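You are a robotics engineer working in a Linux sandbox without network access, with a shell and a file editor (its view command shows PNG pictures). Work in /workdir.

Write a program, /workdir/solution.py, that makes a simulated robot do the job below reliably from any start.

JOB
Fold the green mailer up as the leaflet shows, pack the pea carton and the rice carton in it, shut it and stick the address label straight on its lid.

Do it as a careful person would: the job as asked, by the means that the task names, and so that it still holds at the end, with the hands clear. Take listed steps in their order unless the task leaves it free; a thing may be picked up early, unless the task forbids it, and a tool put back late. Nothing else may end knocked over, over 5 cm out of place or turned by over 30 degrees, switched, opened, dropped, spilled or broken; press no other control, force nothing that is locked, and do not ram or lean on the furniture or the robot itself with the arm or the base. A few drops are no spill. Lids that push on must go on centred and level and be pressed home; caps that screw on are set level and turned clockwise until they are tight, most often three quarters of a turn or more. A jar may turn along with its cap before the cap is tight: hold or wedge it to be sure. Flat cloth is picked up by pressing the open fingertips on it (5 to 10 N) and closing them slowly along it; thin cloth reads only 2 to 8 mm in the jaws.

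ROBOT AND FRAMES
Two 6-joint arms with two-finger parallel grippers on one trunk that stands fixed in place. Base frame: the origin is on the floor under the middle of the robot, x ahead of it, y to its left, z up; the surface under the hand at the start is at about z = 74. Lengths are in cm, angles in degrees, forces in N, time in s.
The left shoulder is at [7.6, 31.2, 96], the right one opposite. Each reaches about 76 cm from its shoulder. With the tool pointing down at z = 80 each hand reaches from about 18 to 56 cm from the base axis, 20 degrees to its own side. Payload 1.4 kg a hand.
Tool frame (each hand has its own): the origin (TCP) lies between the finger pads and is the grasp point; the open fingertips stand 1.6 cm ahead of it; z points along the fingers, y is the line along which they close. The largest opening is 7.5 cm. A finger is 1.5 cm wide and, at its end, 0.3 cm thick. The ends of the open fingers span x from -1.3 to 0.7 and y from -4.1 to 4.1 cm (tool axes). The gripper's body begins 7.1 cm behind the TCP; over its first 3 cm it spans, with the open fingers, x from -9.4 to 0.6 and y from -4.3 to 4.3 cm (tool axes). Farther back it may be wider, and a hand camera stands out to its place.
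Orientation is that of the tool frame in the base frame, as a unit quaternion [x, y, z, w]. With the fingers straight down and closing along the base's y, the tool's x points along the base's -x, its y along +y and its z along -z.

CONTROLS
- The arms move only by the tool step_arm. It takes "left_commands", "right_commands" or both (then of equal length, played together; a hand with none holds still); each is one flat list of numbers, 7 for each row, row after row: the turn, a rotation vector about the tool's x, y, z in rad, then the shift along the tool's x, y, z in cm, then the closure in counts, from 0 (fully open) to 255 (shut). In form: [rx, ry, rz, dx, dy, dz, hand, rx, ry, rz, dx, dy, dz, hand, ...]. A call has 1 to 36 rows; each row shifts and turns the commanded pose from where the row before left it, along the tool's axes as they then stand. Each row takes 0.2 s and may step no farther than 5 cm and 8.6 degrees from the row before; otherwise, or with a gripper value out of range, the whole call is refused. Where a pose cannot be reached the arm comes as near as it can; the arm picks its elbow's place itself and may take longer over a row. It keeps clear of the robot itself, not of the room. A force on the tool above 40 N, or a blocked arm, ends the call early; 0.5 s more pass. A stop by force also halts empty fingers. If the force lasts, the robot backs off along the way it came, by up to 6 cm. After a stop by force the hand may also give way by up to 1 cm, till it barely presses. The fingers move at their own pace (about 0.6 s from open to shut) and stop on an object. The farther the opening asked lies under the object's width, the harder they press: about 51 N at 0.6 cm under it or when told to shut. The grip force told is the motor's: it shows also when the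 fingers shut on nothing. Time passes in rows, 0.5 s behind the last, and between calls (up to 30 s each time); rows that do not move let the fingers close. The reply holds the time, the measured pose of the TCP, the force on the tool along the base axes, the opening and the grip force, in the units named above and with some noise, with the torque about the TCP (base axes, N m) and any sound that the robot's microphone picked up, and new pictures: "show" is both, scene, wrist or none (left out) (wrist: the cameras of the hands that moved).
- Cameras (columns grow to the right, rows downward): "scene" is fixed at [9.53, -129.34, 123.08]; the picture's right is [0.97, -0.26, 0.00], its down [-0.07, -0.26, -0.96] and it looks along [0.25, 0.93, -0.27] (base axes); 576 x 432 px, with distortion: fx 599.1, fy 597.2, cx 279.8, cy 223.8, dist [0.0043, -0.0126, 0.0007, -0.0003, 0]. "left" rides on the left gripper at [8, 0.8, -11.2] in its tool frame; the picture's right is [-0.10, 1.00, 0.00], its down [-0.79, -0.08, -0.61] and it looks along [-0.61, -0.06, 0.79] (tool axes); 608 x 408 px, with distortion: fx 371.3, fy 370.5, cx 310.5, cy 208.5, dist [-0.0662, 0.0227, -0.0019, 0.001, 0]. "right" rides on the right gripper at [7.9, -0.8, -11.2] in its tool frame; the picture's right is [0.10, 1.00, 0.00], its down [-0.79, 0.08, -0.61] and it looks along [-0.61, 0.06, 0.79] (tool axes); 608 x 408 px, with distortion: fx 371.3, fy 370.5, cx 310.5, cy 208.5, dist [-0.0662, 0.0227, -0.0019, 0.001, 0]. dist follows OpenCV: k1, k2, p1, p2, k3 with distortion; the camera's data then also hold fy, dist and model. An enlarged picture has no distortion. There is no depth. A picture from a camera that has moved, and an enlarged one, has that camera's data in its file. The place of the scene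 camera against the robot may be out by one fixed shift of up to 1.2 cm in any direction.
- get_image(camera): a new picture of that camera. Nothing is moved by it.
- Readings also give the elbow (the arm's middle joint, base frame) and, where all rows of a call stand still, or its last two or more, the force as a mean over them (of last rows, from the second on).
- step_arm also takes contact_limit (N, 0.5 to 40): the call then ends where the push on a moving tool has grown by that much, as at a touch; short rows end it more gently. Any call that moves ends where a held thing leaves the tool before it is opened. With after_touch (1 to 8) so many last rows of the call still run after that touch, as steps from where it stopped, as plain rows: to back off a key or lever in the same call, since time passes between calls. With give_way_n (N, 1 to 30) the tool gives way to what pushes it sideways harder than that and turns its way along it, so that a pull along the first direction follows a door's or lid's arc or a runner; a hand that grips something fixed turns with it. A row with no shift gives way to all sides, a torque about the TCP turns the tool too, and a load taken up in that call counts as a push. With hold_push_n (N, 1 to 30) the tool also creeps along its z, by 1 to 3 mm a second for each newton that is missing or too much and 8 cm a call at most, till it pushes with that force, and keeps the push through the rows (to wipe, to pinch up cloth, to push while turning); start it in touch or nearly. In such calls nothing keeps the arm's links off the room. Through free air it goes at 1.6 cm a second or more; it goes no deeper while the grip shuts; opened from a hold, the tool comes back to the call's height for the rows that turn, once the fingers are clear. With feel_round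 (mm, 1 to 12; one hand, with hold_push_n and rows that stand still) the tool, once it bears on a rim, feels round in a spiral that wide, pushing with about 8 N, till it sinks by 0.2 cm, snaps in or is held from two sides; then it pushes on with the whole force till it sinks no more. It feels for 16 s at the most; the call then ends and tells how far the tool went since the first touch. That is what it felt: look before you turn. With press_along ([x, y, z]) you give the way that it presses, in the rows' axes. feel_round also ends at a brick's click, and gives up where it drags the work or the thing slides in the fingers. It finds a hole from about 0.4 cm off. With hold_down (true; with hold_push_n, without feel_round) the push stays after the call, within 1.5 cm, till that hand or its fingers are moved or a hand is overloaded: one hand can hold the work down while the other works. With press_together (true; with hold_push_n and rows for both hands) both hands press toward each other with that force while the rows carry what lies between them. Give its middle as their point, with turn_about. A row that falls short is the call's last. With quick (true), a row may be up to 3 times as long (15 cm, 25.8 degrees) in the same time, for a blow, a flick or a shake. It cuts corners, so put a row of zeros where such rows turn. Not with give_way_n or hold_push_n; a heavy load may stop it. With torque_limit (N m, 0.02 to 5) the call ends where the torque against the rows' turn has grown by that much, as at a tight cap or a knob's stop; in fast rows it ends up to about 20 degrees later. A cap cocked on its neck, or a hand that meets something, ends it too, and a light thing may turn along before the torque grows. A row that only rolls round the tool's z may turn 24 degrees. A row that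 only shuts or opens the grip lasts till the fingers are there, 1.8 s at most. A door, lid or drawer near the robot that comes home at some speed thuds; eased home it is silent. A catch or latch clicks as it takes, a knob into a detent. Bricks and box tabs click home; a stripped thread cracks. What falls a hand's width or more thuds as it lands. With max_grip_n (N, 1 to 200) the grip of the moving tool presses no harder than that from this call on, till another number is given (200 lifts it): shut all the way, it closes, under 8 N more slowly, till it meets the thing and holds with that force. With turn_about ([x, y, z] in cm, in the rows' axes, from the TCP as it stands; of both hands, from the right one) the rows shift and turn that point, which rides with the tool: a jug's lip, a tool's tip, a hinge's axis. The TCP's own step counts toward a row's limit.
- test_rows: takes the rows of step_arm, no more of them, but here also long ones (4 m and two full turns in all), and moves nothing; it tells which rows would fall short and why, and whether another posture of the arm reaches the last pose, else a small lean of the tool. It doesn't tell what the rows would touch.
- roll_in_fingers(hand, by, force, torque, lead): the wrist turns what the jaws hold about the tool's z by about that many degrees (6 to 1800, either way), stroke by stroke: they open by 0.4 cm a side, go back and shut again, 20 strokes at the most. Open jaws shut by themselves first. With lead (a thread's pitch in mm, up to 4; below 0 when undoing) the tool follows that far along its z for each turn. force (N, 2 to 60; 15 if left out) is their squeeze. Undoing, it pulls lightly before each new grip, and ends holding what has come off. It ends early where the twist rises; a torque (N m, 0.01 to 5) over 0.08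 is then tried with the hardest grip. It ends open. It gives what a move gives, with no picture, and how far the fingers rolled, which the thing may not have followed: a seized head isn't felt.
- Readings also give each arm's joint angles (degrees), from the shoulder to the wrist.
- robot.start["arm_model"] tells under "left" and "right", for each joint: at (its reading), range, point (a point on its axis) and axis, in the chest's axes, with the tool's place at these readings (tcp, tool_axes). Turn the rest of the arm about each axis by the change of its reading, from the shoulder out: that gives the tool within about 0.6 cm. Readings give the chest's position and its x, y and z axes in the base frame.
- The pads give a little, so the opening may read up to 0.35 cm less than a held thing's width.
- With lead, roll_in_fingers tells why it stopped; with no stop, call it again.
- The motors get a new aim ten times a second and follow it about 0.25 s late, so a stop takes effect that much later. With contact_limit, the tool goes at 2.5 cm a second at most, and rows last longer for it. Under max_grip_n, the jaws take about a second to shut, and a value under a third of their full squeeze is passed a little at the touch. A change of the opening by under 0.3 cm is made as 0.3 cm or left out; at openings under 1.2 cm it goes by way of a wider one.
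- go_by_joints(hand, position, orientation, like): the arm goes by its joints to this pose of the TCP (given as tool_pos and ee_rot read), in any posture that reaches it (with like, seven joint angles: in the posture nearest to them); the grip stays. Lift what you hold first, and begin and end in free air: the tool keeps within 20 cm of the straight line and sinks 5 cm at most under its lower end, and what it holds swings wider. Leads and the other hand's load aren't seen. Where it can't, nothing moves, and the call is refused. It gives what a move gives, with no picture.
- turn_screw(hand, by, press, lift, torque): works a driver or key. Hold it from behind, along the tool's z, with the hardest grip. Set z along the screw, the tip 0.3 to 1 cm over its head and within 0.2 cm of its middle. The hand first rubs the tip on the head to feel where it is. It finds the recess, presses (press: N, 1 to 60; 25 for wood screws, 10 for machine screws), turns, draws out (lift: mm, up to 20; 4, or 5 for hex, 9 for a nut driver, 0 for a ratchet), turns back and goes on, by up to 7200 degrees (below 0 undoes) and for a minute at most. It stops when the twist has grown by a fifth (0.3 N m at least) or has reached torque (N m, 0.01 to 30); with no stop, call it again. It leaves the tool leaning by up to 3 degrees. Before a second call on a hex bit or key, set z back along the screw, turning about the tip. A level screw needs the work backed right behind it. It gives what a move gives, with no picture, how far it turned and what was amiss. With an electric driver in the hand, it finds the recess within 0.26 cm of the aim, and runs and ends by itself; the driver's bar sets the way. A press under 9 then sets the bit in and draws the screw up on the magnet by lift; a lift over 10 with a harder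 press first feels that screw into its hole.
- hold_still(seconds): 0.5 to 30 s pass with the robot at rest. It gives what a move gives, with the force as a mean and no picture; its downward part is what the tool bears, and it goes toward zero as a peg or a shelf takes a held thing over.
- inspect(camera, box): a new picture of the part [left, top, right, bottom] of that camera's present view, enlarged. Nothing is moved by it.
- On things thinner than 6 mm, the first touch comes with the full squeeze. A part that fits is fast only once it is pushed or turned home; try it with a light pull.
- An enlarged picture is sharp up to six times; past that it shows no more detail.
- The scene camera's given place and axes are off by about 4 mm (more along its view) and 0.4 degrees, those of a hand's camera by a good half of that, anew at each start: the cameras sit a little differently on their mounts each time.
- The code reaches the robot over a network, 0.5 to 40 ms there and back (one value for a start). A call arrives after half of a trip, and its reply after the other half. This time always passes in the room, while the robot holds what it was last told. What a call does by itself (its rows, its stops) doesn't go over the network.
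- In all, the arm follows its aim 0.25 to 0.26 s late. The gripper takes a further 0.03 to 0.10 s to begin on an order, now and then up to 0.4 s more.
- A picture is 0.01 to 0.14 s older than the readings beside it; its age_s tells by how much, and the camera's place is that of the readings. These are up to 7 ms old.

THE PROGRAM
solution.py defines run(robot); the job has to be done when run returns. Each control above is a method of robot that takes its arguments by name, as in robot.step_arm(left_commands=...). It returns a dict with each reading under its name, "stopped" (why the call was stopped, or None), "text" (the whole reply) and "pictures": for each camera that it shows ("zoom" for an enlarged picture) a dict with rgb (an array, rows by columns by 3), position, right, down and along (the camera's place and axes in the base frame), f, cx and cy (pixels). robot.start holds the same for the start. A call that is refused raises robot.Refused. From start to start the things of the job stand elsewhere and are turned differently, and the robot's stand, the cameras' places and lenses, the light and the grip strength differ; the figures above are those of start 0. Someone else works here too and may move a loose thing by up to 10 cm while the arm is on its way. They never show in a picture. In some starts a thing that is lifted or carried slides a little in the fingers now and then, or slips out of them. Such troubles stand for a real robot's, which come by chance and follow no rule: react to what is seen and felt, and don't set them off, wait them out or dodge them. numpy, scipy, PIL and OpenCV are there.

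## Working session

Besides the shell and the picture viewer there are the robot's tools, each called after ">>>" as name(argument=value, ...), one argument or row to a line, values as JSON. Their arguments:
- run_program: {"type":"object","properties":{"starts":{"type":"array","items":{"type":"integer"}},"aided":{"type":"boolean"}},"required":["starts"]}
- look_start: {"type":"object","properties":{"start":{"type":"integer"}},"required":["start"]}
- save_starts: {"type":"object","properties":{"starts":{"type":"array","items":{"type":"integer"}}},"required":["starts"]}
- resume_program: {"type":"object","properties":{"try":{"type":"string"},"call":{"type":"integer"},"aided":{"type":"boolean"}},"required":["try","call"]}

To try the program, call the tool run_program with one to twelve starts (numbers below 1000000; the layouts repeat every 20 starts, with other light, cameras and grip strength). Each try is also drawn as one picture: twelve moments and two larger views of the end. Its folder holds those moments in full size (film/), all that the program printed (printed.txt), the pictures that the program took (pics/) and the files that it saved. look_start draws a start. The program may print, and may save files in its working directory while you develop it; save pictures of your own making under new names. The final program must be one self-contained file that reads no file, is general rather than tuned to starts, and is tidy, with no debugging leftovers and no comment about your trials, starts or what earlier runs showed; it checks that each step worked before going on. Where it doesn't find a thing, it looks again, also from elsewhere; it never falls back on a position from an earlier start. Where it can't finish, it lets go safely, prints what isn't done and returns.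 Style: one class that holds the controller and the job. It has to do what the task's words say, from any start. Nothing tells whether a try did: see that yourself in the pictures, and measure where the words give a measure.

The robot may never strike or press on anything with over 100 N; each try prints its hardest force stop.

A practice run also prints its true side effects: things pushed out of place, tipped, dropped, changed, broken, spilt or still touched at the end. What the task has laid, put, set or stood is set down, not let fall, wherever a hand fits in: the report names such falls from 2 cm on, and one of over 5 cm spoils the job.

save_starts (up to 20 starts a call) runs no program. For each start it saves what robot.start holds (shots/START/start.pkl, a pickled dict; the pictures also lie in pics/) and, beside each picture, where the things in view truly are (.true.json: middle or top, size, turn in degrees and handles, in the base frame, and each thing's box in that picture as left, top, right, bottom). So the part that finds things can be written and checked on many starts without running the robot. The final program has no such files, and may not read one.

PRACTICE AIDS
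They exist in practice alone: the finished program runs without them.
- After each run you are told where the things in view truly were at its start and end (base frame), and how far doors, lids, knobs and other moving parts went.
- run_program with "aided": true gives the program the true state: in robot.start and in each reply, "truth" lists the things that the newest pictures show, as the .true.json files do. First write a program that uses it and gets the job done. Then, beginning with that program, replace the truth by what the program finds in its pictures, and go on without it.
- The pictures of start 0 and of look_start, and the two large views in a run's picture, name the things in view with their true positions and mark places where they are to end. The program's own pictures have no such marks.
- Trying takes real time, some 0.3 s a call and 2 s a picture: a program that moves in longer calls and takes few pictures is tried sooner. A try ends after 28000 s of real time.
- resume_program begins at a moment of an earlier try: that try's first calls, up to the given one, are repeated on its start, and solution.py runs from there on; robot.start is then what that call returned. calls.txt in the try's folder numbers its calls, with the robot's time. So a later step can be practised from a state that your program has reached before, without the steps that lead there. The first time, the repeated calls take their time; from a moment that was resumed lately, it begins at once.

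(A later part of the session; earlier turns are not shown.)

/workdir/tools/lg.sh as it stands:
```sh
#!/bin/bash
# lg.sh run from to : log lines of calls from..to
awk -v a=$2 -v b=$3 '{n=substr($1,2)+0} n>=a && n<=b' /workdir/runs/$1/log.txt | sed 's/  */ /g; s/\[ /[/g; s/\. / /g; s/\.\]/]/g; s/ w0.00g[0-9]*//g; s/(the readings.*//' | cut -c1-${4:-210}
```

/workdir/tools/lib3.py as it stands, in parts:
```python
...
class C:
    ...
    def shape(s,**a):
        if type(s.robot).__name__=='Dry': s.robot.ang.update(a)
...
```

```bash
cd /workdir; grep -n "lid=\|^\[[0-9]*\] \(FAILED\|DONE\)" runs/101_start116/log.txt | sed 's/  */ /g' | cut -c1-170 | head -24; grep -n "def fold_back" -A42 src/d_fold.py
```

```text
37:[51] FAILED place_blank | 39.2 -6.3 -4
48:[64] DONE place_blank | 38.5 -7.0 0
61:[80] DONE raise_front | 39.0 -6.6 -2
83:[103] DONE fold_front lfe=-14 rfe=-14 | 39.2 -6.5 -3
107:[128] DONE fold_back lfe=-14 lG=3 rfe=-14 | 39.9 -6.8 -4
118:[142] DONE fold_ears r lfe=-14 lG=3 rbe=87 rfe=88 | 39.9 -6.8 -5
129:[156] DONE fold_ears l lbe=91 lfe=85 lG=3 rbe=86 rfe=88 | 39.9 -6.8 -5
136:[162] move R[-0.6 -4.4 0.3] d[-0.1 -0.2 -0. ] F[ 0 1 17] w0.00g40 a1 >> x=41.8 yaw=-17 lid=13 lG=-11
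141:[167] LOOK True err 0.14 -0.06 0.1 b=0 || true fw=88 bw=85 lid=13? lbe=91? lfe=85 lG=-11? rbe=86 rfe=88 | 41.9 -6.3 -17
161:[192] LOOK True err 0.10 -0.27 -0.0 lw=58 lt=97 li=34 b=0 || true fw=88? bw=88? lid=11? lbe=90? lfe=90 lw=90 lt=88 li=91 rbe=86 rfe=87 | 41.8 -1.9 -2
162:[192] DONE fold_side l fw=88? bw=88? lid=11? lbe=90? lfe=90 lw=90 lt=88 li=91 rbe=86 rfe=87 | 41.8 -1.9 -2
166:[195] hold_base.press L[ 1. -3.4 1.3] d[1.5 0.8 1. ] F[-2 0 12] w0.00g40 a4 >> tilt=15 lid=28
167:[197] square_back R[ 0. -22. 15.] d[ 0. -0. -0.] F[ 5 -1 0] w5.00g0 a0 >> tilt=0 lid=6
171:[202] LOOK True err 0.06 0.08 0.5 b=0 || true fw=88 bw=88 lid=6 lbe=90 lfe=90 lw=89 lt=88 li=91 rbe=86? rfe=87 rG=-4? | 41.6 -1.8 -2
175:[207] LOOK True err 0.10 -0.01 0.3 b=0 || true fw=88 bw=87 lid=7 lbe=90 lfe=90? lw=89 lt=88 li=91 rbe=86? rfe=87 rG=-4? | 41.6 -1.5 -1
179:[212] LOOK True err 0.15 0.12 0.5 b=0 || true fw=88 bw=87 lid=7 lbe=90 lfe=90? lw=89 lt=88 li=91 rbe=86? rfe=87 rt=14 ri=4 rG=-4? | 41.6 -1.5 -1
199:[235] LOOK True err 0.03 -0.10 0.1 rw=59 rt=96 ri=91 b=0 || true fw=89? bw=89? lid=9? lbe=90 lfe=90 lw=90 lt=88 li=92 rbe=90 rfe=90 rw=90 rt=91 ri=88 | 41.2 -3.9 1
200:[235] DONE fold_side r fw=89? bw=89? lid=9? lbe=90 lfe=90 lw=90 lt=88 li=92 rbe=90 rfe=90 rw=90 rt=91 ri=88 | 41.2 -3.9 1
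217:[254] LOOK True err 0.10 -0.03 0.3 b=0 || true fw=89? bw=89? lid=9? lbe=90 lfe=90 lw=90 lt=88 li=92 rbe=90? rfe=90 rw=90 rt=91 ri=88 | 41.3 -4.0 1
218:[255] DONE pack p fw=89? bw=89? lid=9? lbe=90 lfe=90 lw=90 lt=88 li=92 rbe=90? rfe=90 rw=90 rt=91 ri=88 | 41.3 -4.0 1
235:[274] LOOK True err 0.15 -0.03 0.3 b=0 || true fw=89? bw=89? lid=9? lbe=90? lfe=90 lw=90 lt=88 li=92 rbe=90? rfe=90 rw=90 rt=91 ri=88 | 41.3 -4.0 1
236:[275] DONE pack r fw=89? bw=89? lid=9? lbe=90? lfe=90 lw=90 lt=88 li=92 rbe=90? rfe=90 rw=90 rt=91 ri=88 | 41.3 -4.0 1
244:[284] LOOK True err 0.12 -0.10 0.6 lG=75 rG=77 b=0 || true fw=89? bw=89? lid=9? lbe=90? lfe=90 lw=90 lt=88 li=92 lG=54 rbe=90? rfe=90 rw=90 rt=91 ri=88 rG=52 | 41.6 -
245:[284] DONE crease_wings fw=89? bw=89? lid=9? lbe=90? lfe=90 lw=90 lt=88 li=92 lG=54 rbe=90? rfe=90 rw=90 rt=91 ri=88 rG=52 | 41.6 -3.9 0
247:    def fold_back(self, attempt):
248-        """Pinch a lid wing, swing the lid forward with it and fold the back wall far past upright."""
249-        self.use('left')
250-        self.loose = {'back': (20, 110), 'front': (60, 110), 'left back ear': (-60, 0), 'right back ear': (-60, 0),
251-                      'left wing': (0, 30)}
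252-        self.keep_placed()
253-        start = min(self.mailer['back'] + 2, 88)
254-        radius, outward, inward = 12.5, 0.0, np.interp(self.mailer['x'], (40, 43), (70, 80))
255-
256-        def wing(angle, width=0.0, ahead=0.0, down=0.0, out=0.0, over=0.0, rows=2):
257-            along, normal = vec(cosd(angle), 0, sind(angle)), vec(-sind(angle), 0, cosd(angle))
258-            bent = turn(along, -np.interp(angle, (40, 60, 85, 110, 148), (42, 25, 3, 0, -12)))
259-            point = vec(6.15, outward - 9.3 - out, 0.15) + radius * along + bent @ vec(0, -1.3, 0) + over * normal
260-            return via(point, bent @ lean(angle - 90, inward, 90), width, rows=rows, force=ahead * normal - down * along)
261-
262-        holding, pressing = lean(14, 28, 80), lean(5, 28, 90)
263-        self.move([wing(start, 7.5, out=9, over=9), wing(start, 7.5, out=6, over=-0.8)], [via((-0.5, -8, 14), holding)])
264-        height = self.feel_height(self.other, vec(2.4, -5, 0.3), pressing)
265-        self.move(other=[via((2.4, -5, 0.3), pressing, rows=2), via((2.4, -5, 2), pressing)])
266-        self.press(self.other, (-0.5, -4, 0.3), holding, 12, 3)
267-        self.move([wing(start, 7.5, over=-0.8, rows=4), wing(start + 3, rows=5), wing(start + 3, rows=3)])
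268-        if self.width() > 0.1:
269-            self.move([wing(angle, 0, np.interp(angle, (42, 65), (0, 2.3)), 2, rows=3)
270-                       for angle in (50, 60, 70, 80, 88) if angle > start + 3] + [wing(88, 0, 2.3, 7)])
271-            radius, outward = self.tip()[2] - 0.15, self.tip()[1] + 10.6
272-            self.move([wing(88, 0, 2.3, 8)])
273-            self.move(other=self.rise(self.other, 6) + [via((-3.5, -20, 13), holding), via((-3.5, -28, 18), holding)])
274-            self.move([wing(angle, 0, 2.6, np.interp(angle, (90, 120, 147), (8, 7, 4)), rows=2 + (angle > 120))
275-                       for angle in (100, 110, 120, 128, 135, 142)])
276-            self.move(other=[via(point, pressing) for point in ((2.5, -14, 15), (2.5, -5, 8), (2.8, -5, 4.2))])
277-            self.flatten(self.other, 1, -5, 145, 156 + 3 * attempt, pressing, height,
278-                         lambda angle: {self.work: [wing(max(angle, 142), 0, 2, 3, rows=3)]})
279-            self.wait(10)
280-            self.move([wing(142, 0, 2.7, 4, rows=3)], [via((2.8, -5, 3.5), pressing, rows=3)]
281-                      + [via(point, pressing) for point in ((2.5, -5, 8), (2.5, -16, 15), (-2, -26, 18))])
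282-            self.move([wing(angle, 0, force, 3, rows=4) for angle, force in ((135, 1.8), (120, 1.2), (105, 0.6), (92, 0))]
283-                      + [wing(92, 6, rows=4), wing(92, 6, out=8)])
284-            self.mailer.update({'back': 90, 'left back ear': -30, 'right back ear': -30})
285-        else:
286-            self.retreat()
287-        self.look()
288-        return self.mailer['back'] > 80
289-
```

```bash
cd /workdir; f(){ sed 's/ pea \[.*//; s/ rice\[.*//; s/[lr][bf]e=[0-9?]* //g; s/[lr][wti]=[0-9?]* //g' | grep -v "park.both\|hold_carton \|see_wings [LR]"; }; tools/lg.sh 101_start103 324 380 260 | f | cut -c1-190; echo; tools/lg.sh 101_start115 339 353 260 | f | cut -c1-190
```

```text
[324] LOOK True err 0.12 -0.09 -0.6 lid=102 tf=94 b=0 || true fw=89 bw=91 lid=91 tf=88 lG=91 rG=92 | 41.8 -4.0 1
[324] DONE shut_lid fw=89 bw=91 lid=91 tf=88 lG=91 rG=92 | 41.8 -4.0 1
[324] STEP 15 stick_label 0 t 679.2 real 1329
[325] stick_label L[-3.9 -24.9 16.7] d[0.1 0.1 -0.3] F[3 1 2] w7.48g0 a1 R[-3 -26 18.9] d[0 0 -0.1] F[-3 1 0] w7.48g0 a0 
[326] look_down_at R[-4.3 -7.9 27.7] d[0.2 -0.1 -0.2] F[-1 -1 -2] w7.48g0 a1 
[327] THING label err [-0.2 -0.36 0.04] -0.7 true [44.4, -45.5, 82.4] -83.0 0 {}
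[329] peel_label R[-5.5 -2.2 1.8] d[-0 0 -0.2] F[-1 0 1] w3.97g0 a0 
[330] THING label err [-0.16 -0.08 0.05] -0.3 true [44.4, -45.5, 82.4] -83.0 0 {}
[331] peel_label R[-0.7 -2 0.5] d[0.1 0.2 -0.3] F[0 -1 1] w0.58g0 a1 
[332] peel_label R[-0.5 -1.8 0.6] d[0.2 0.2 0.1] F[1 -3 2] w0.03g52 a2 
[333] peel_label R[-0.4 -1.7 2.4] d[0.1 0.1 -0 ] F[2 -2 -1] w0.03g54 a1 
[334] peel_label R[-1.3 -1.7 8.6] d[0.2 0.1 -0 ] F[0 1 -3] w0.03g53 a1 
[335] stick_label L[1 -11.8 24.9] d[0 0.2 -0.1] F[-4 -1 -3] w7.48g0 a0 R[-2.6 -4.1 13.2] d[-0.2 0.1 -0.4] F[-1 -1 3] w0.03g53 a1 
[338] THING label err [0.14 0.34 0.64] -0.7 true [41.2, -6.4, 87.3] -91.0 38 {'pitch': np.float64(-36.6), 'roll': np.float64(-1.7), 'bend': np.float64(-2.5)}
[338] doubt {'x': np.float64(0.24), 'y': np.float64(0.23), 'z': np.float64(0.19), 'yaw': np.float64(1.77), 'pitch': np.float64(1.8), 'roll': np.float64(1.41), 'bend': np.float64(4.57)} 45
[339] stick_label L[3 -8.1 14.6] d[0 -0.1 -0.4] F[0 0 2] a0 R[-1.8 -3.9 6.4] d[0.3 0.3 0.7] F[-2 -1 8] w0.03g53 a2 >> addr[41.2, -6.4, 87.3]-91.0/38
[340] stick_label L[0.6 -1.3 6.9] d[0 0.1 -0.7] F[-1 0 -2] a0 
[341] stick_label.press L[1.8 0.6 7.1] d[1 -1.4 -0.5] F[-2 -7 2] a3 
[342] stick_label.press L[2.6 0.9 5.5] d[1.8 -1.1 -0.1] F[-2 -6 13] a4 
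[344] stick_label R[-4 -24.9 16.8] d[-0 0.1 -0.2] F[3 -2 1] w7.48g0 a0 
[345] stick_label L[2.8 0.7 6.2] d[0.1 -0.2 -0.8] F[0 0 -3] a1 
[347] stick_label L[0.1 5.2 6.9] d[-0.1 -0.2 -0.7] F[0 0 -3] a1 
[348] stick_label L[-2.8 -1.3 7.2] d[0.2 0.1 -0.4] F[-1 0 -2] a0 
[349] stick_label L[-2.5 -1.2 12.2] d[0.3 0.1 -0.4] F[0 -1 -3] a0 
[353] LOOK True err 0.10 0.06 -0.5 lid=104 b=0 || true fw=89 bw=91 lid=91 tf=88 lG=91 rG=92 | 41.9 -4.0 1
[355] THING label None [42.7, -24.6, 90.3]
[355] DONE stick_label fw=89 bw=91 lid=91 tf=88 lG=91 rG=92 | 41.9 -4.0 1
[355] END 750.7

[339] LOOK True err 0.21 -0.04 -0.4 lid=103 tf=90 b=0 || true fw=89 bw=91 lid=91 tf=88 lG=90 rG=90 | 41.9 -4.0 3
[339] DONE shut_lid fw=89 bw=91 lid=91 tf=88 lG=90 rG=90 | 41.9 -4.0 3
[339] STEP 15 stick_label 0 t 705.2 real 1440
[340] stick_label L[-4.1 -24.9 17.1] d[-0.1 0.1 0.1] F[4 1 1] w7.46g0 a0 R[-3 -26.1 19.3] d[0 -0.1 0.3] F[0 0 0] w7.50g0 a0 
[341] look_down_at R[-7.6 -4.4 28.3] d[0.2 0.1 0.4] F[-1 0 -2] w7.50g0 a0 
[342] THING label err [-0.01 -0.33 0.09] 0.1 true [39.0, -48.0, 82.4] -83.0 0 {}
[344] peel_label R[-5.5 -2.3 2.4] d[-0 -0.1 0.4] F[0 3 2] w4.00g0 a0 
[345] THING label None [39.0, -48.0, 82.4]
[346] peel_label R[-5.4 -2.3 10.4] d[0.1 -0.1 0.4] F[0 4 -2] w4.00g0 a0 
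[346] FAILED stick_label fw=89? bw=91? lid=91? tf=88? lG=90? rG=90? | 41.9 -4.0 3
[346] STEP 15 stick_label 1 t 716.4 real 1460
[347] stick_label L[-4.1 -25 17.1] d[-0.1 0 0.1] F[2 1 1] w7.46g0 a0 R[-2.9 -26 19.5] d[0.1 0 0.5] F[-7 -1 -3] w7.29g0 a0 
[348] look_down_at R[-7.7 -4.3 28.4] d[0.1 0.2 0.5] F[0 1 -2] w7.29g0 a1 
[349] THING label err [0.01 -0.37 0.09] 0.1 true [39.0, -48.0, 82.4] -83.0 0 {}
[351] peel_label R[-5.4 -3.5 2.4] d[0.1 -0.2 0.4] F[0 0 2] w3.93g0 a0 
[352] THING label None [39.0, -48.0, 82.4]
[353] peel_label R[-5.3 -3.7 10.4] d[0.2 -0.4 0.4] F[2 -6 -1] w3.93g0 a0 
[353] FAILED stick_label fw=89? bw=91? lid=91? tf=88? lG=90? rG=90? | 41.9 -4.0 3
[353] STEP 15 stick_label 2 t 728.3 real 1480
```

```bash
cd /workdir/tools; cat see.py; python3 see.py 101_start115 342 345 352; cp /tmp/a.jpg /tmp/b.jpg; python3 see.py 101_start103 330 338 355; python3 - <<'E'
import cv2,numpy as np
a=cv2.imread('/tmp/b.jpg'); b=cv2.imread('/tmp/a.jpg'); print(a.shape,b.shape)
w=max(a.shape[1],b.shape[1])
p=lambda i: np.pad(i,((0,0),(0,w-i.shape[1]),(0,0)))
cv2.imwrite('/tmp/c.jpg',np.vstack([p(a),p(b)]))
E
```

```text
import sys; sys.path.insert(0,'/workdir/tools')
from recs import *
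run=sys.argv[1]; ns=[int(a) for a in sys.argv[2:]]; ims=[]; j=job(run)
for r in recs(run):
    if r['n'] in ns:
        v=views(j,r)
        for w,q in zip(v,r['views']):
            im=und(w,q)
            if r['what']=='thing':
                k=r['kind']; e=j.colours(w,k)[1]; im[e>0]=(im[e>0]*0.7+np.array([0,0,70])).astype('u1'); draw(j,w,None,k,r['guess'],(255,0,0),im)
                s,d,a=j.fit(v,k,r['guess'],dict(x=3,y=3,yaw=15,z=.1)); draw(j,w,None,k,s,(0,255,0),im); print(r['n'],a,d,j.cover(v,k,s))
            if r['what']=='held':
                k=r['kind']; e=j.colours(w,k)[1]; im[e>0]=(im[e>0]*0.7+np.array([0,0,70])).astype('u1'); draw(j,w,None,k,r['guess'],(255,0,0),im)
                s,d,a=j.fit(v,k,r['guess'],r['free']); draw(j,w,None,k,s,(0,255,0),im); print(r['n'],a,d,j.cover(v,k,s))
            im=(255*(im/255.)**.8).astype('u1'); cv2.putText(im,f"{r['n']} {q['camera']}",(5,25),0,.8,(255,255,0),2); ims.append(im)
sheet(ims,'/tmp/a.jpg',3,(500,340))
342 53 {'x': np.float64(0.27424330530294366), 'y': np.float64(0.2539524790790987), 'yaw': np.float64(0.8408371334562794), 'z': np.float64(0.09524529062229029)} [85.58  1.12]
345 33 {'x': np.float64(0.3286205282561108), 'y': np.float64(0.23906971570177887), 'yaw': np.float64(1.113766119103497), 'z': np.float64(0.09089071862258123)} [43.64 17.97]
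352 33 {'x': np.float64(0.34329959691697265), 'y': np.float64(0.24143311818761845), 'yaw': np.float64(1.244305437356835), 'z': np.float64(0.09256943515517216)} [46.41 15.71]
330 39 {'x': np.float64(0.30450959795124916), 'y': np.float64(0.2365431682787704), 'yaw': np.float64(1.2201341526813405), 'z': np.float64(0.08980810420911277)} [51.17  8.26]
338 45 {'x': np.float64(0.2388211733459776), 'y': np.float64(0.22787170836911574), 'z': np.float64(0.19146401539754693), 'yaw': np.float64(1.7867133824503523), 'pitch': np.float64(1.808630888977206), 'roll': np.float64(1.4178570301215832), 'bend': np.float64(4.6123665845507)} [112.68  26.44]
338 45 {'x': np.float64(0.2388211733459776), 'y': np.float64(0.22787170836911574), 'z': np.float64(0.19146401539754693), 'yaw': np.float64(1.7867133824503523), 'pitch': np.float64(1.808630888977206), 'roll': np.float64(1.4178570301215832), 'bend': np.float64(4.6123665845507)} [112.68  26.44]
338 45 {'x': np.float64(0.2388211733459776), 'y': np.float64(0.22787170836911574), 'z': np.float64(0.19146401539754693), 'yaw': np.float64(1.7867133824503523), 'pitch': np.float64(1.808630888977206), 'roll': np.float64(1.4178570301215832), 'bend': np.float64(4.6123665845507)} [112.68  26.44]
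355 0 {'x': np.float64(3.0), 'y': np.float64(3.0), 'yaw': np.float64(15.0), 'z': np.float64(0.1)} [  0.   127.57]
355 0 {'x': np.float64(3.0), 'y': np.float64(3.0), 'yaw': np.float64(15.0), 'z': np.float64(0.1)} [  0.   127.57]
(340, 1500, 3) (680, 1500, 3)
```

View /tmp/c.jpg

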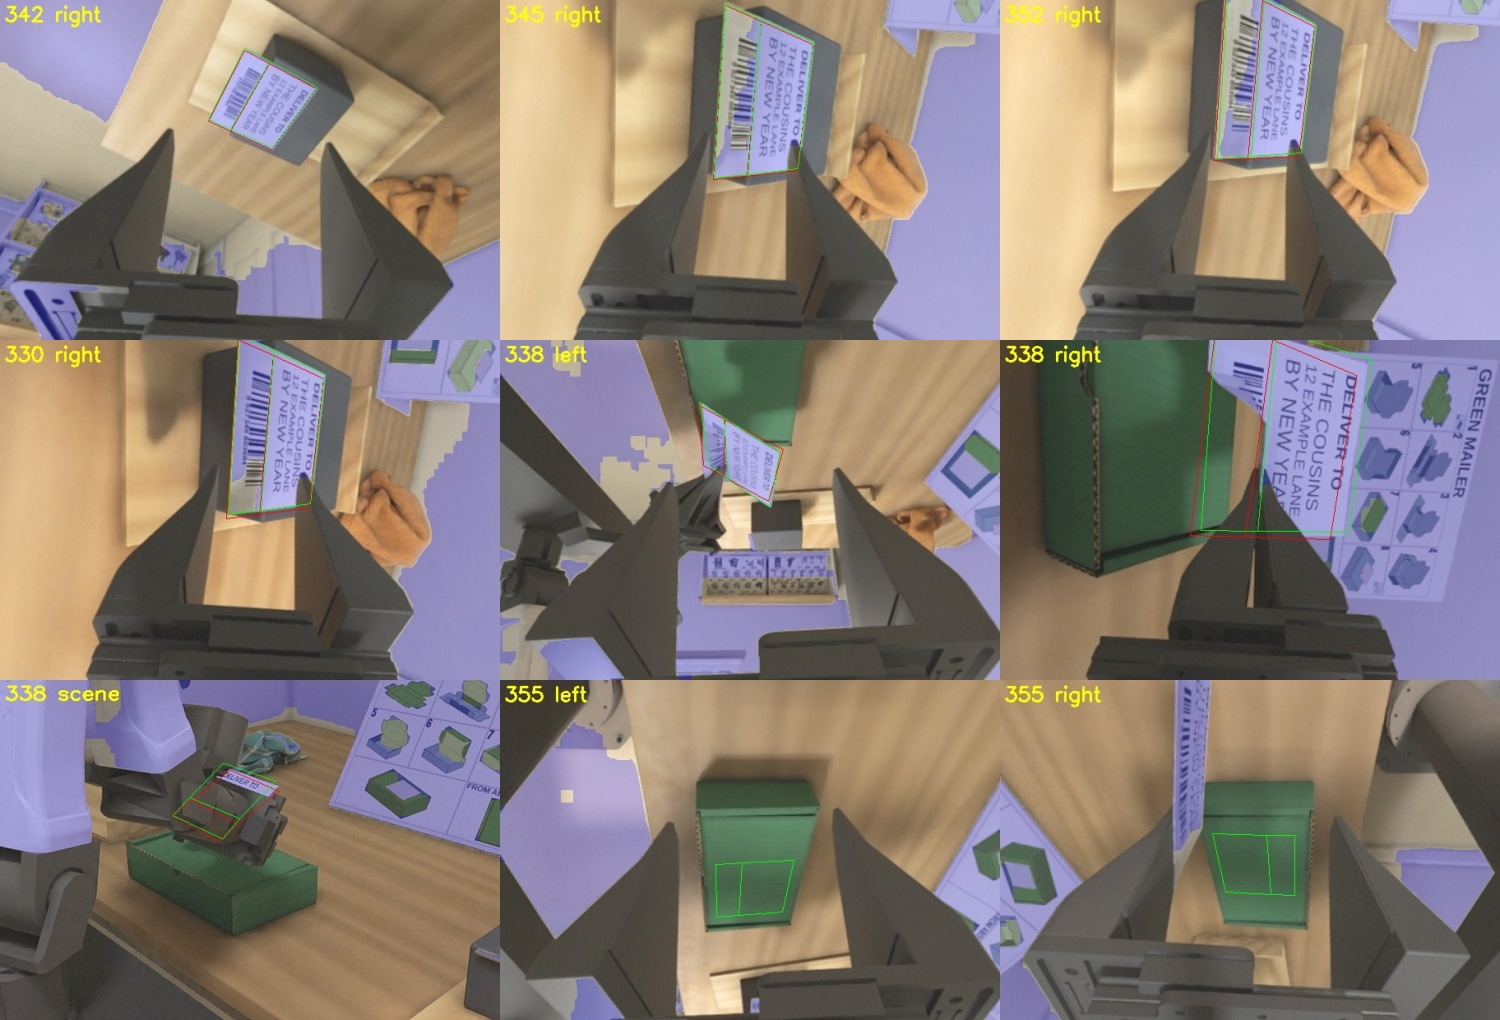

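```bash
cd /workdir; for s in 100 104 107 110 111 113 117; do echo "== $s"; awk '/STEP 15/{p=1} p' runs/101_start$s/log.txt | grep -v "park.both\|STEP\|doubt\|LOOK\|DONE\|END\|look_down" | sed 's/  */ /g; s/\[ /[/g; s/\. / /g; s/\.\]/]/g; s/ w0.00g[0-9]*//g; s/(the readings.*//; s/np.float64//g; s/stick_label/s/; s/peel_label/p/; s/THING label/T/' | awk 'NR>=5 && NR<=16 || / T /' | cut -c1-175; done
```

```text
== 100
[327] T err [-0.79 0.23 0.05] -0.3 true [36.8, -44.4, 82.4] -67.0 0 {}
[330] T err [-0.25 -0.06 0.1 ] 0.2 true [36.8, -44.4, 82.4] -67.0 0 {}
[331] p R[-0.8 -2.2 0.6] d[0 -0 -0.3] F[1 2 2] w0.56g0 a0 
[332] p R[-0.6 -2.1 0.8] d[0.3 0.1 0.2] F[-1 0 1] a1 
[333] p R[-0.7 -1.7 2.2] d[-0.2 0.3 -0.3] F[-1 1 -3] a2 
[334] p R[-1.7 -2.1 8.6] d[-0.1 0 -0.2] F[1 2 -3] a0 
[335] s L[1.1 -12.1 25 ] d[0.1 -0.1 0 ] F[-3 -2 -1] w7.47g0 a0 R[-2.5 -4.2 13.3] d[-0.1 -0 -0.3] F[0 -1 3] a1 
[338] T err [0.08 -0.03 0.45] -4.8 true [42.0, -6.6, 85.2] -88.0 36 {'pitch': (34.5), 'roll': (-8.5), 'bend': (-13.0)}
[339] s L[3 -8.1 14.9] d[-0 -0.1 -0.1] F[-1 0 1] a0 R[-2 -3.8 6 ] d[-0.1 -0 -0.1] F[-3 -1 2] a0 >> addr[42.0, -6.6, 85.2]-88.0/36
[340] s L[0.5 -1.4 7.5] d[-0.1 -0 -0.1] F[-1 1 -3] a0 
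[341] s.press L[0.8 2.1 7.7] d[-0 0.1 0.1] F[-4 -3 0] a0 
[342] s.press L[0.8 1.9 5.8] d[-0 -0.1 0.2] F[1 -1 13] a0 
[344] s R[-4.1 -25 16.9] d[-0.1 0 -0.1] F[4 0 0] w7.50g0 a0 
[345] s L[0.7 2.1 7.1] d[-0.2 0.1 -0.1] F[-1 -1 -2] a0 
[355] T err [0.09 0.01 0.18] 0.2 true [43.2, -5.8, 79.4] -91.0 2 {}
== 104
[331] T err [-0.38 -0.13 0.08] -0.4 true [36.8, -47.6, 82.4] -98.0 0 {}
[334] T err [-0.29 -0.56 0.13] 0.1 true [36.8, -47.6, 82.4] -98.0 0 {}
[335] p R[-0.7 -2.2 0.6] d[0.2 -0 -0.3] F[0 1 2] w0.51g0 a1 
[336] p R[-0.4 -2.2 0.7] d[0.3 0 0.1] F[-2 1 2] a1 
[337] p R[-0.4 -2.1 2.3] d[0 0.1 -0.1] F[-1 1 -2] a1 
[338] p R[-1.2 -2.3 8.7] d[0.2 -0.1 0 ] F[0 -1 -2] w0.04g51 a0 
[339] s L[1 -11.9 25 ] d[-0 0.1 0 ] F[-4 -2 -2] w7.49g0 a0 R[-2.4 -4.3 13.5] d[0 -0.1 -0.1] F[2 -1 2] a0 
[342] T err [0.17 -0.14 0.15] -7.6 true [41.7, -7.6, 85.1] -86.0 47 {'pitch': (46.6), 'roll': (-8.9), 'bend': (-4.2)}
[343] s L[3.2 -8.2 15.4] d[0.2 -0.2 0.4] F[0 0 1] a0 R[-1.6 -4.1 6.4] d[0.4 -0.1 -0.1] F[1 -1 4] a0 >> addr[41.7, -7.6, 85.1]-86.0/47
[344] s L[0.5 -1.4 7.2] d[-0.1 -0 -0.4] F[4 2 -2] a1 
[345] s.press L[1 2.2 7.6] d[0.2 0.2 -0 ] F[-2 -2 2] a0 
[346] s.press L[0.9 2 6 ] d[0.1 0 0.4] F[2 -1 14] a0 
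[348] s R[-3.9 -24.9 17 ] d[0.1 0.1 -0 ] F[2 -1 0] w7.45g0 a0 
[349] s L[0.5 2.3 7.2] d[-0.2 0.1 -0.1] F[0 0 -2] a1 
[359] T err [0.08 0.06 0.2 ] -0.2 true [43.0, -7.3, 79.4] -90.0 2 {}
== 107
[350] T err [-0.12 -0.19 0.06] -0.5 true [36.1, -44.1, 82.4] -85.0 0 {}
[353] T err [-0.1 -0.2 0.08] 0.1 true [36.1, -44.1, 82.4] -85.0 0 {}
[354] p R[-1 -2 0.6] d[-0.1 0.2 -0.3] F[-1 1 2] w0.62g0 a1 
[355] p R[-0.7 -1.7 0.8] d[0.2 0.2 0.2] F[-1 0 2] a2 
[356] p R[-0.7 -1.4 2.5] d[0.1 0.3 -0.1] F[0 0 -1] w0.03g51 a1 
[357] p R[-1.7 -1.7 9 ] d[0.1 0 0.2] F[0 -1 -2] w0.03g51 a1 
[358] s L[0.8 -11.6 25.2] d[-0.2 0.4 0.2] F[-4 -3 -2] w7.49g0 a1 R[-2.8 -4.4 13.2] d[-0.4 -0.2 -0.4] F[0 -2 2] w0.03g51 a1 
[361] T err [0.24 -0.01 0.35] -4.7 true [41.2, -7.0, 85.0] -89.0 37 {'pitch': (34.1), 'roll': (-7.9), 'bend': (-1.9)}
[362] s L[3 -7.8 15 ] d[0 0.2 0 ] F[-1 0 2] a0 R[-2.2 -3.4 6.5] d[0 0.3 0.1] F[0 -1 4] w0.03g50 a1 >> addr[41.2, -7.0, 85.0]-89.0/37
[363] s L[0.5 -1.3 7.4] d[-0.1 0.1 -0.2] F[0 0 -3] a1 
[364] s.press L[0.8 2.6 7.9] d[-0 0.6 0.3] F[-4 -3 1] a0 
[365] s.press L[0.8 2.4 6 ] d[0 0.4 0.4] F[-1 -2 14] a1 
[367] s R[-4.2 -24.8 16.9] d[-0.2 0.2 -0.1] F[6 -1 2] w7.49g0 a0 
[368] s L[0.7 3 7.1] d[-0.2 0.5 -0.2] F[-2 -1 -2] a1 
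[378] T err [0.16 0 0.18] 0.3 true [42.7, -5.8, 79.4] -91.0 2 {}
== 110
[331] T err [-0.15 -0.28 0.03] -0.3 true [40.6, -35.3, 82.4] -80.0 0 {}
[334] T err [-0.14 -0.09 0.02] -0.2 true [40.6, -35.3, 82.4] -80.0 0 {}
[335] p R[-0.8 -2.2 0.6] d[0 -0 -0.3] F[-1 2 1] w0.60g0 a1 
[336] p R[-0.6 -2.2 0.5] d[0.2 0 -0 ] F[0 3 1] w0.01g57 a1 
[337] p R[-0.5 -2.3 2.4] d[0.2 -0.1 0 ] F[0 0 -2] w0.01g57 a1 
[338] p R[-1.4 -2.5 8.7] d[0.2 -0.3 0.2] F[0 1 -1] w0.01g57 a0 
[339] s L[1.1 -11.8 25.1] d[0.1 0.2 0.1] F[-3 -2 -2] w7.50g0 a0 R[-2.4 -4.4 13.4] d[-0 -0.2 -0.2] F[1 -2 -1] w0.01g57 a1 
[342] T err [0.22 0.05 0.42] -3.7 true [41.5, -5.1, 85.0] -87.0 36 {'pitch': (36.5), 'roll': (-7.8), 'bend': (-14.9)}
[343] s L[3.1 -7.9 15 ] d[0.1 0.1 -0 ] F[-1 0 1] a0 R[-1.7 -4 6.9] d[0.5 -0 0.5] F[-2 -3 1] w0.01g57 a1 >> addr[41.5, -5.1, 85.0]-87.0/36
[344] s L[0.7 -1.4 7.2] d[0.1 0 -0.4] F[0 1 -3] a0 
[345] s.press L[1 2.4 7.7] d[0.2 0.4 0.1] F[-5 -4 1] a0 
[346] s.press L[1 2.2 6.1] d[0.2 0.2 0.5] F[-5 -4 15] a1 
[348] s R[-4 -25.1 16.9] d[0 -0.1 -0.1] F[5 0 1] w7.50g0 a0 
[349] s L[-0.1 3.3 7.2] d[-0.1 0.4 -0.2] F[1 0 -2] a1 
[359] T err [0.15 0.16 0.2 ] 0.0 true [41.7, -5.5, 79.4] -96.0 2 {}
== 111
[329] T err [-0.19 0.08 0.08] 0.1 true [39.5, -47.9, 82.4] -90.0 0 {}
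[332] T err [-0.54 -0.19 0.16] 0.4 true [39.5, -47.9, 82.4] -90.0 0 {}
[333] p R[-0.7 -2.4 0.5] d[0.2 -0.2 -0.3] F[0 -1 1] w0.58g0 a1 
[334] p R[-0.4 -2.4 0.7] d[0.3 -0.1 0.1] F[-3 3 1] w0.01g54 a1 
[335] p R[-0.5 -2.2 2 ] d[-0.1 0.2 -0.5] F[-1 -1 -2] w0.01g55 a2 
[336] p R[-1.3 -2.6 8.5] d[0.1 -0.2 -0.2] F[1 0 -2] w0.01g55 a0 
[337] s L[0.8 -12 25.2] d[-0.2 0 0.2] F[-4 -2 -2] w7.50g0 a0 R[-2.4 -4.4 13.4] d[-0 -0.2 -0.2] F[2 -1 0] w0.01g56 a0 
[340] T err [0.35 0.16 0.46] -6.7 true [40.4, -7.3, 84.9] -89.0 47 {'pitch': (46.8), 'roll': (-8.0), 'bend': (-5.1)}
[341] s L[3 -8 15] d[0 -0 0] F[-1 1 2] a0 R[-1.8 -4.5 6.5] d[0.3 -0 0.3] F[0 -1 7] w0.01g56 a1 >> addr[40.4, -7.3, 84.9]-89.0/47
[342] s L[0.4 -1.5 7.4] d[-0.2 -0.1 -0.2] F[-1 0 -3] a0 
[343] s.press L[0.8 2.1 7.8] d[-0 0.1 0.2] F[-4 -2 0] a0 
[344] s.press L[0.6 2.1 5.8] d[-0.2 0.1 0.2] F[-1 -1 12] a0 
[346] s R[-4.1 -25.2 17 ] d[-0.1 -0.2 -0 ] F[6 0 2] w7.50g0 a0 
[347] s L[0.7 2.1 7 ] d[0 0.1 -0.1] F[0 0 -3] a0 
[357] T err [0.12 0.26 0.05] -0.4 true [42.0, -7.0, 79.5] -91.0 2 {}
== 113
[346] T err [-0.37 -0.08 0.02] 0.0 true [36.0, -38.4, 82.4] -79.0 0 {}
[349] T err [-0.12 0.16 0.05] -0.2 true [36.0, -38.4, 82.4] -79.0 0 {}
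[350] p R[-0.7 -2.5 0.5] d[0.2 -0.3 -0.3] F[0 1 1] w0.60g0 a0 
[351] p R[-0.4 -3 0.3] d[0.3 -0.5 -0.2] F[0 -1 1] a0 
[352] p R[-0.1 -3.3 2.2] d[0.2 -0.3 0 ] F[-1 0 -2] a1 
[353] p R[-1 -3.5 8.4] d[0.4 -0.5 0 ] F[1 0 -2] a0 
[354] s L[1.2 -12.1 25.1] d[0.2 -0.1 0.1] F[-5 -2 -2] w7.49g0 a1 R[-2.3 -4.3 13.3] d[0.1 -0.1 -0.3] F[-1 -1 0] a0 
[357] T err [0.96 2 1.84] 5.1 true [42.2, -5.7, 85.3] -87.0 47 {'pitch': (30.1), 'roll': (1.1), 'bend': (1.2)}
[358] s L[3.1 -7.9 15.2] d[0.1 0.1 0.2] F[1 0 2] a1 R[-2.6 -6.3 5.6] d[0.4 -0 0.5] F[-1 -1 5] a1 >> addr[42.2, -5.7, 85.3]-87.0/47
[359] s L[0.7 -1.4 7.4] d[0.1 -0 -0.2] F[0 0 -2] a0 
[360] s.press L[1 2 7.7] d[0.2 -0 0.1] F[-5 -3 1] a1 
[361] s.press L[1 1.7 5.8] d[0.2 -0.3 0.2] F[-2 -1 14] a1 
[363] s R[-3.8 -25.2 16.9] d[0.2 -0.2 -0.1] F[3 -2 0] w7.49g0 a0 
[364] s L[1 1.7 7.1] d[0 -0 -0.2] F[-1 1 -2] a1 
[374] T err [0.13 0.15 -0.03] 0.9 true [43.3, -7.9, 79.6] -101.0 2 {}
== 117
[326] T err [-0.17 -0.08 0.07] 0.1 true [38.2, -43.4, 82.4] -81.0 0 {}
[329] T err [-0.15 -0.28 0.08] 0.3 true [38.2, -43.4, 82.4] -81.0 0 {}
[330] p R[-0.8 -2.2 0.6] d[0 -0 -0.3] F[0 0 1] w0.63g0 a0 
[331] p R[-0.7 -2.2 0.5] d[0.2 0 -0.1] F[0 2 1] w0.10g1 a1 
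[332] p R[-0.6 -2.3 2.5] d[0 -0.1 0.1] F[1 -3 -2] a0 
[333] p R[-1.7 -2.3 8.5] d[-0.1 -0.1 -0 ] F[2 -3 -1] a0 
[334] s L[1.1 -11.9 25.1] d[0.1 0.1 0.1] F[1 0 1] w7.49g0 a0 R[-2.5 -4.3 13.2] d[-0.1 -0.1 -0.4] F[0 -2 4] a1 
[337] T err [0 0.3 0.51] -5.8 true [41.0, -6.3, 85.0] -88.0 41 {'pitch': (40.7), 'roll': (-6.4), 'bend': (-12.3)}
[338] s L[3.1 -8.1 15 ] d[0.1 -0.1 -0 ] F[0 0 2] a0 R[-1.9 -4.2 6 ] d[0.2 0 -0 ] F[-2 -1 5] a1 >> addr[41.0, -6.3, 85.0]-88.0/41
[339] s L[0.5 -1.4 7.6] d[-0.1 -0 -0 ] F[-2 -1 -3] a0 
[340] s.press L[0.9 2 7.7] d[0.1 -0 0.1] F[-4 -3 0] a0 
[341] s.press L[0.9 1.8 5.8] d[0.1 -0.2 0.2] F[1 -1 14] a1 
[343] s R[-4 -25 16.9] d[-0 -0 -0.1] F[3 0 0] w7.49g0 a1 
[344] s L[0.6 1.9 7 ] d[-0.3 0 -0.3] F[0 -1 -2] a1 
[354] T err [0.12 0.19 0.2 ] 0.1 true [42.4, -6.1, 79.4] -93.0 2 {}
```

```bash
cd /workdir/tools; python3 see.py 101_start113 357 | head -1; cp /tmp/a.jpg /tmp/b.jpg; python3 see.py 101_start110 342 | head -1; python3 - <<'E'
import cv2,numpy as np
a=cv2.imread('/tmp/b.jpg'); b=cv2.imread('/tmp/a.jpg')
cv2.imwrite('/tmp/c.jpg',np.vstack([a,b]))
E
grep -h "doubt" ../runs/101_start1*/log.txt | grep bend | sed 's/np.float64//g' | cut -c1-150
```

```text
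357 25 {'x': np.float64(0.25779635454253763), 'y': np.float64(0.28561517049341967), 'z': np.float64(0.2092874704552085), 'yaw': np.float64(3.5820966318558645), 'pitch': np.float64(2.031278476746786), 'roll': np.float64(2.435652386897183), 'bend': np.float64(5.877300057911764)} [48.51 23.94]
342 66 {'x': np.float64(0.23981264988250467), 'y': np.float64(0.27986971242172876), 'z': np.float64(0.1688913934802914), 'yaw': np.float64(1.4963050521418313), 'pitch': np.float64(1.0549621179697093), 'roll': np.float64(1.1857584887426258), 'bend': np.float64(2.973698608078796)} [63.84 16.19]
[338]   doubt {'x': (0.24), 'y': (0.28), 'z': (0.15), 'yaw': (1.43), 'pitch': (1.27), 'roll': (1.04), 'bend': (3.03)} 66
[338]   doubt {'x': (0.24), 'y': (0.23), 'z': (0.19), 'yaw': (1.77), 'pitch': (1.8), 'roll': (1.41), 'bend': (4.57)} 45
[342]   doubt {'x': (0.17), 'y': (0.22), 'z': (0.11), 'yaw': (1.37), 'pitch': (1.16), 'roll': (1.13), 'bend': (4.24)} 84
[361]   doubt {'x': (0.23), 'y': (0.28), 'z': (0.16), 'yaw': (1.41), 'pitch': (1.03), 'roll': (1.03), 'bend': (2.93)} 76
[342]   doubt {'x': (0.24), 'y': (0.28), 'z': (0.17), 'yaw': (1.48), 'pitch': (1.04), 'roll': (1.17), 'bend': (2.98)} 65
[340]   doubt {'x': (0.25), 'y': (0.47), 'z': (0.38), 'yaw': (1.84), 'pitch': (1.64), 'roll': (1.58), 'bend': (5.74)} 45
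[357]   doubt {'x': (0.26), 'y': (0.28), 'z': (0.21), 'yaw': (3.56), 'pitch': (1.89), 'roll': (2.41), 'bend': (5.41)} 26
[337]   doubt {'x': (0.23), 'y': (0.3), 'z': (0.19), 'yaw': (1.57), 'pitch': (1.03), 'roll': (1.29), 'bend': (3.03)} 61
```

View /tmp/c.jpg

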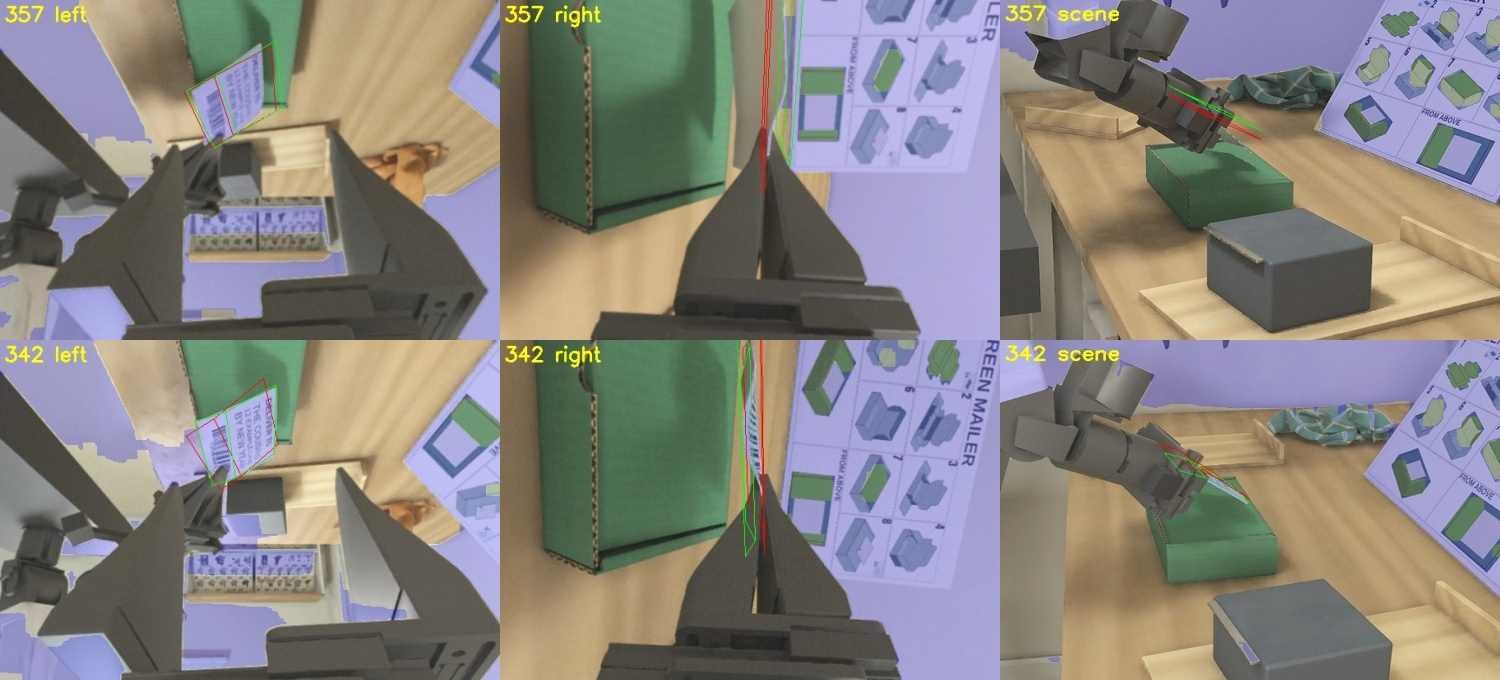

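```bash
cd /workdir; f(){ sed 's/[lr][bf]e=[0-9?]* //g; s/[lr][wti]=[0-9?]* //g; s/np.float64//g' | grep -v "park.both\|hold_carton \|see_wings [LR]"; }; tools/lg.sh 101_start113 224 242 260 | f | cut -c1-170; tools/lg.sh 101_start115 219 237 260 | f | cut -c1-170; tools/lg.sh 101_start116 156 168 260 | cut -c1-200;  tools/lg.sh 101_start116 192 198 260 | cut -c1-200; grep -h "DONE stick" runs/101_start110/log.txt | tail -c 30
```

```text
[224] pack L[-1 4 16.8] d[0.2 0 -0.2] F[2 3 -1] w7.49g0 a0 
[228] LOOK True err 0.07 -0.05 0.5 b=0 || true fw=89? bw=90? rG=-5 | 41.7 -3.8 1
[229] DONE pack p fw=89? bw=90? rG=-5 | 41.7 -3.8 1
[229] STEP 9 pack r 0 t 517.2 real 1045
[230] pack L[-2.7 -26 19 ] d[0.3 -0 -0 ] F[3 2 -2] w7.49g0 a0 R[-3.8 -25.1 16.9] d[0.2 -0.1 -0.1] F[4 1 1] w7.27g0 a0 >> pea [41.9, -7.6, 75.7]-179.0/0
[231] look_down_at L[-2.2 -3.7 21.9] d[0 0.1 0.1] F[-1 -3 -2] w7.49g0 a0 
[232] THING rice err [-0.22 0.55 0.05] 0.1 true [38.6, 42.1, 76.3] 132.0 0 {}
[233] pick_carton L[-1.4 -0.1 6.9] d[0.1 -0.1 -0.1] F[-1 2 2] w7.49g0 a0 
[234] THING rice None [42.7, 46.0, 76.3]
[235] pick_carton L[-3 -0.1 15 ] d[0 -0.1 0 ] F[1 0 -3] w7.49g0 a0 >> rice[42.7, 46.0, 76.3]133.0/0
[236] pack L[-2.9 -0.2 16.5] d[0.1 -0.1 -0.1] F[0 0 -1] w7.49g0 a0 
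[240] LOOK True err 0.04 -0.10 0.5 b=0 || true fw=89? bw=90? rG=-5 | 41.7 -3.8 1
[242] FAILED pack r fw=89? bw=90? rG=-5 | 41.7 -3.8 1
[242] STEP 9 pack r 1 t 532.4 real 1065
[219] pack L[-2 4.2 16.9] d[-0.2 0.1 -0.1] F[1 0 -3] w7.45g0 a0 
[223] LOOK True err 0.19 -0.08 0.7 b=0 || true fw=89? bw=90? rG=-6 | 40.4 -3.9 0
[224] DONE pack p fw=89? bw=90? rG=-6 | 40.4 -3.9 0
[224] STEP 9 pack r 0 t 503.2 real 1024
[225] pack L[-3.1 -26 19.1] d[-0.1 -0 0.1] F[6 4 2] w7.45g0 a0 R[-3.8 -25.1 17.3] d[0.2 -0.1 0.3] F[2 -1 0] w7.28g0 a0 >> pea [40.6, -7.9, 75.7]1.0/0
[226] look_down_at L[-0.1 -9.2 22 ] d[-0.1 -0.2 0.2] F[1 -3 -1] w7.45g0 a0 
[227] THING rice err [0.06 0.36 -0.03] 0.1 true [52.6, 26.4, 76.3] -92.0 0 {}
[228] pick_carton L[-1.7 -0 7.1] d[-0.2 -0 0.1] F[-2 -5 1] w7.45g0 a0 
[229] THING rice None [52.6, 26.4, 76.3]
[230] pick_carton L[-3 0.1 14.8] d[0 0.1 -0.2] F[1 5 -3] w7.45g0 a0 
[231] pack L[-3.1 0.1 16.3] d[-0.1 0.1 0 ] F[0 0 -1] w7.45g0 a0 
[235] LOOK True err 0.20 -0.10 0.8 b=0 || true fw=89? bw=90? rG=-6 | 40.4 -3.9 0
[237] FAILED pack r fw=89? bw=90? rG=-6 | 40.4 -3.9 0
[237] STEP 9 pack r 1 t 517.9 real 1045
[156] LOOK True err 0.20 -0.08 0.5 lfe=83 lbe=91 bw=87 fw=85 b=0 || true lbe=91 lfe=85 lG=3 rbe=86 rfe=88 | 39.9 -6.8 -5
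[156] DONE fold_ears l lbe=91 lfe=85 lG=3 rbe=86 rfe=88 | 39.9 -6.8 -5
[156] STEP 6 fold_side l 0 t 312.8 real 623
[157] hold_base L[-3.7 -19 15.2] d[0.3 -0 0.2] F[3 2 0] a0 R[-0.5 -8 14.1] d[0 -0 0.1] F[-1 -1 1] a0 >> lfe=85 fw=84 lbe=91
[158] hold_base.press R[-0.6 -4.2 2.3] d[-0.1 0 -0 ] F[0 -1 3] a0 >> bw=87
[159] hold_base.press R[-1 -4.4 0.3] d[-0.5 -0.2 -0 ] F[0 0 21] a1 
[160] square_front L[-8.9 -8.1 9.1] d[0.1 -0.1 0.1] F[0 2 -2] a0 >> fw=88
[161] STOP stopped in row 36 (left hand): the held thing left the tool; the commanded pose is now the measured one
[162] move R[-0.6 -4.4 0.3] d[-0.1 -0.2 -0 ] F[0 1 17] a1 >> x=41.8 yaw=-17 lid=13 lG=-11
[163] move L[-0.5 -22.3 15 ] d[-0.5 -0.3 -0 ] F[5 1 0] w5.04g0 a2 
[163] square_back L[-0.5 -22.3 15 ] d[-0.5 -0.3 -0 ] F[5 1 0] w5.04g0 a2 
[164] raise_side L[-0.9 -17.9 0.7] d[0.1 3.6 0.7] F[-1 0 -2] w5.04g0 a8 
[165] raise_side L[-1.5 -24 5 ] d[-0.5 -0.5 -0 ] F[0 1 -2] w5.04g0 a1 
[167] LOOK True err 0.14 -0.06 0.1 b=0 || true fw=88 bw=85 lid=13? lbe=91? lfe=85 lG=-11? rbe=86 rfe=88 | 41.9 -6.3 -17
[168] raise_side L[-1.9 -21.1 0.2] d[-0.9 0.4 0.2] F[-5 -7 -1] w5.11g2 a2 
[192] LOOK True err 0.10 -0.27 -0.0 lw=58 lt=97 li=34 b=0 || true fw=88? bw=88? lid=11? lbe=90? lfe=90 lw=90 lt=88 li=91 rbe=86 rfe=87 | 41.8 -1.9 -2
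[192] DONE fold_side l fw=88? bw=88? lid=11? lbe=90? lfe=90 lw=90 lt=88 li=91 rbe=86 rfe=87 | 41.8 -1.9 -2
[192] STEP 7 fold_side r 0 t 404.5 real 797
[193] hold_base L[-0.4 -7.9 14.1] d[0.1 0.1 0.1] F[-5 -3 -1] a0 R[-3.9 -19 15.1] d[0.1 0 0.1] F[3 1 1] a0 
[194] hold_base.press L[-0.2 -4 2.6] d[0.3 0.2 0.3] F[0 -1 4] a1 
[195] hold_base.press L[1 -3.4 1.3] d[1.5 0.8 1 ] F[-2 0 12] a4 >> tilt=15 lid=28
[197] square_back R[0 -22 15] d[0 -0 -0] F[5 -1 0] w5.00g0 a0 >> tilt=0 lid=6
[198] raise_side R[-1.6 -20.9 0.1] d[-0.6 0.6 0.1] F[1 -5 -1] w5.04g3 a2 
90 ri=89 rG=91 | 40.9 -3.1 -1
```

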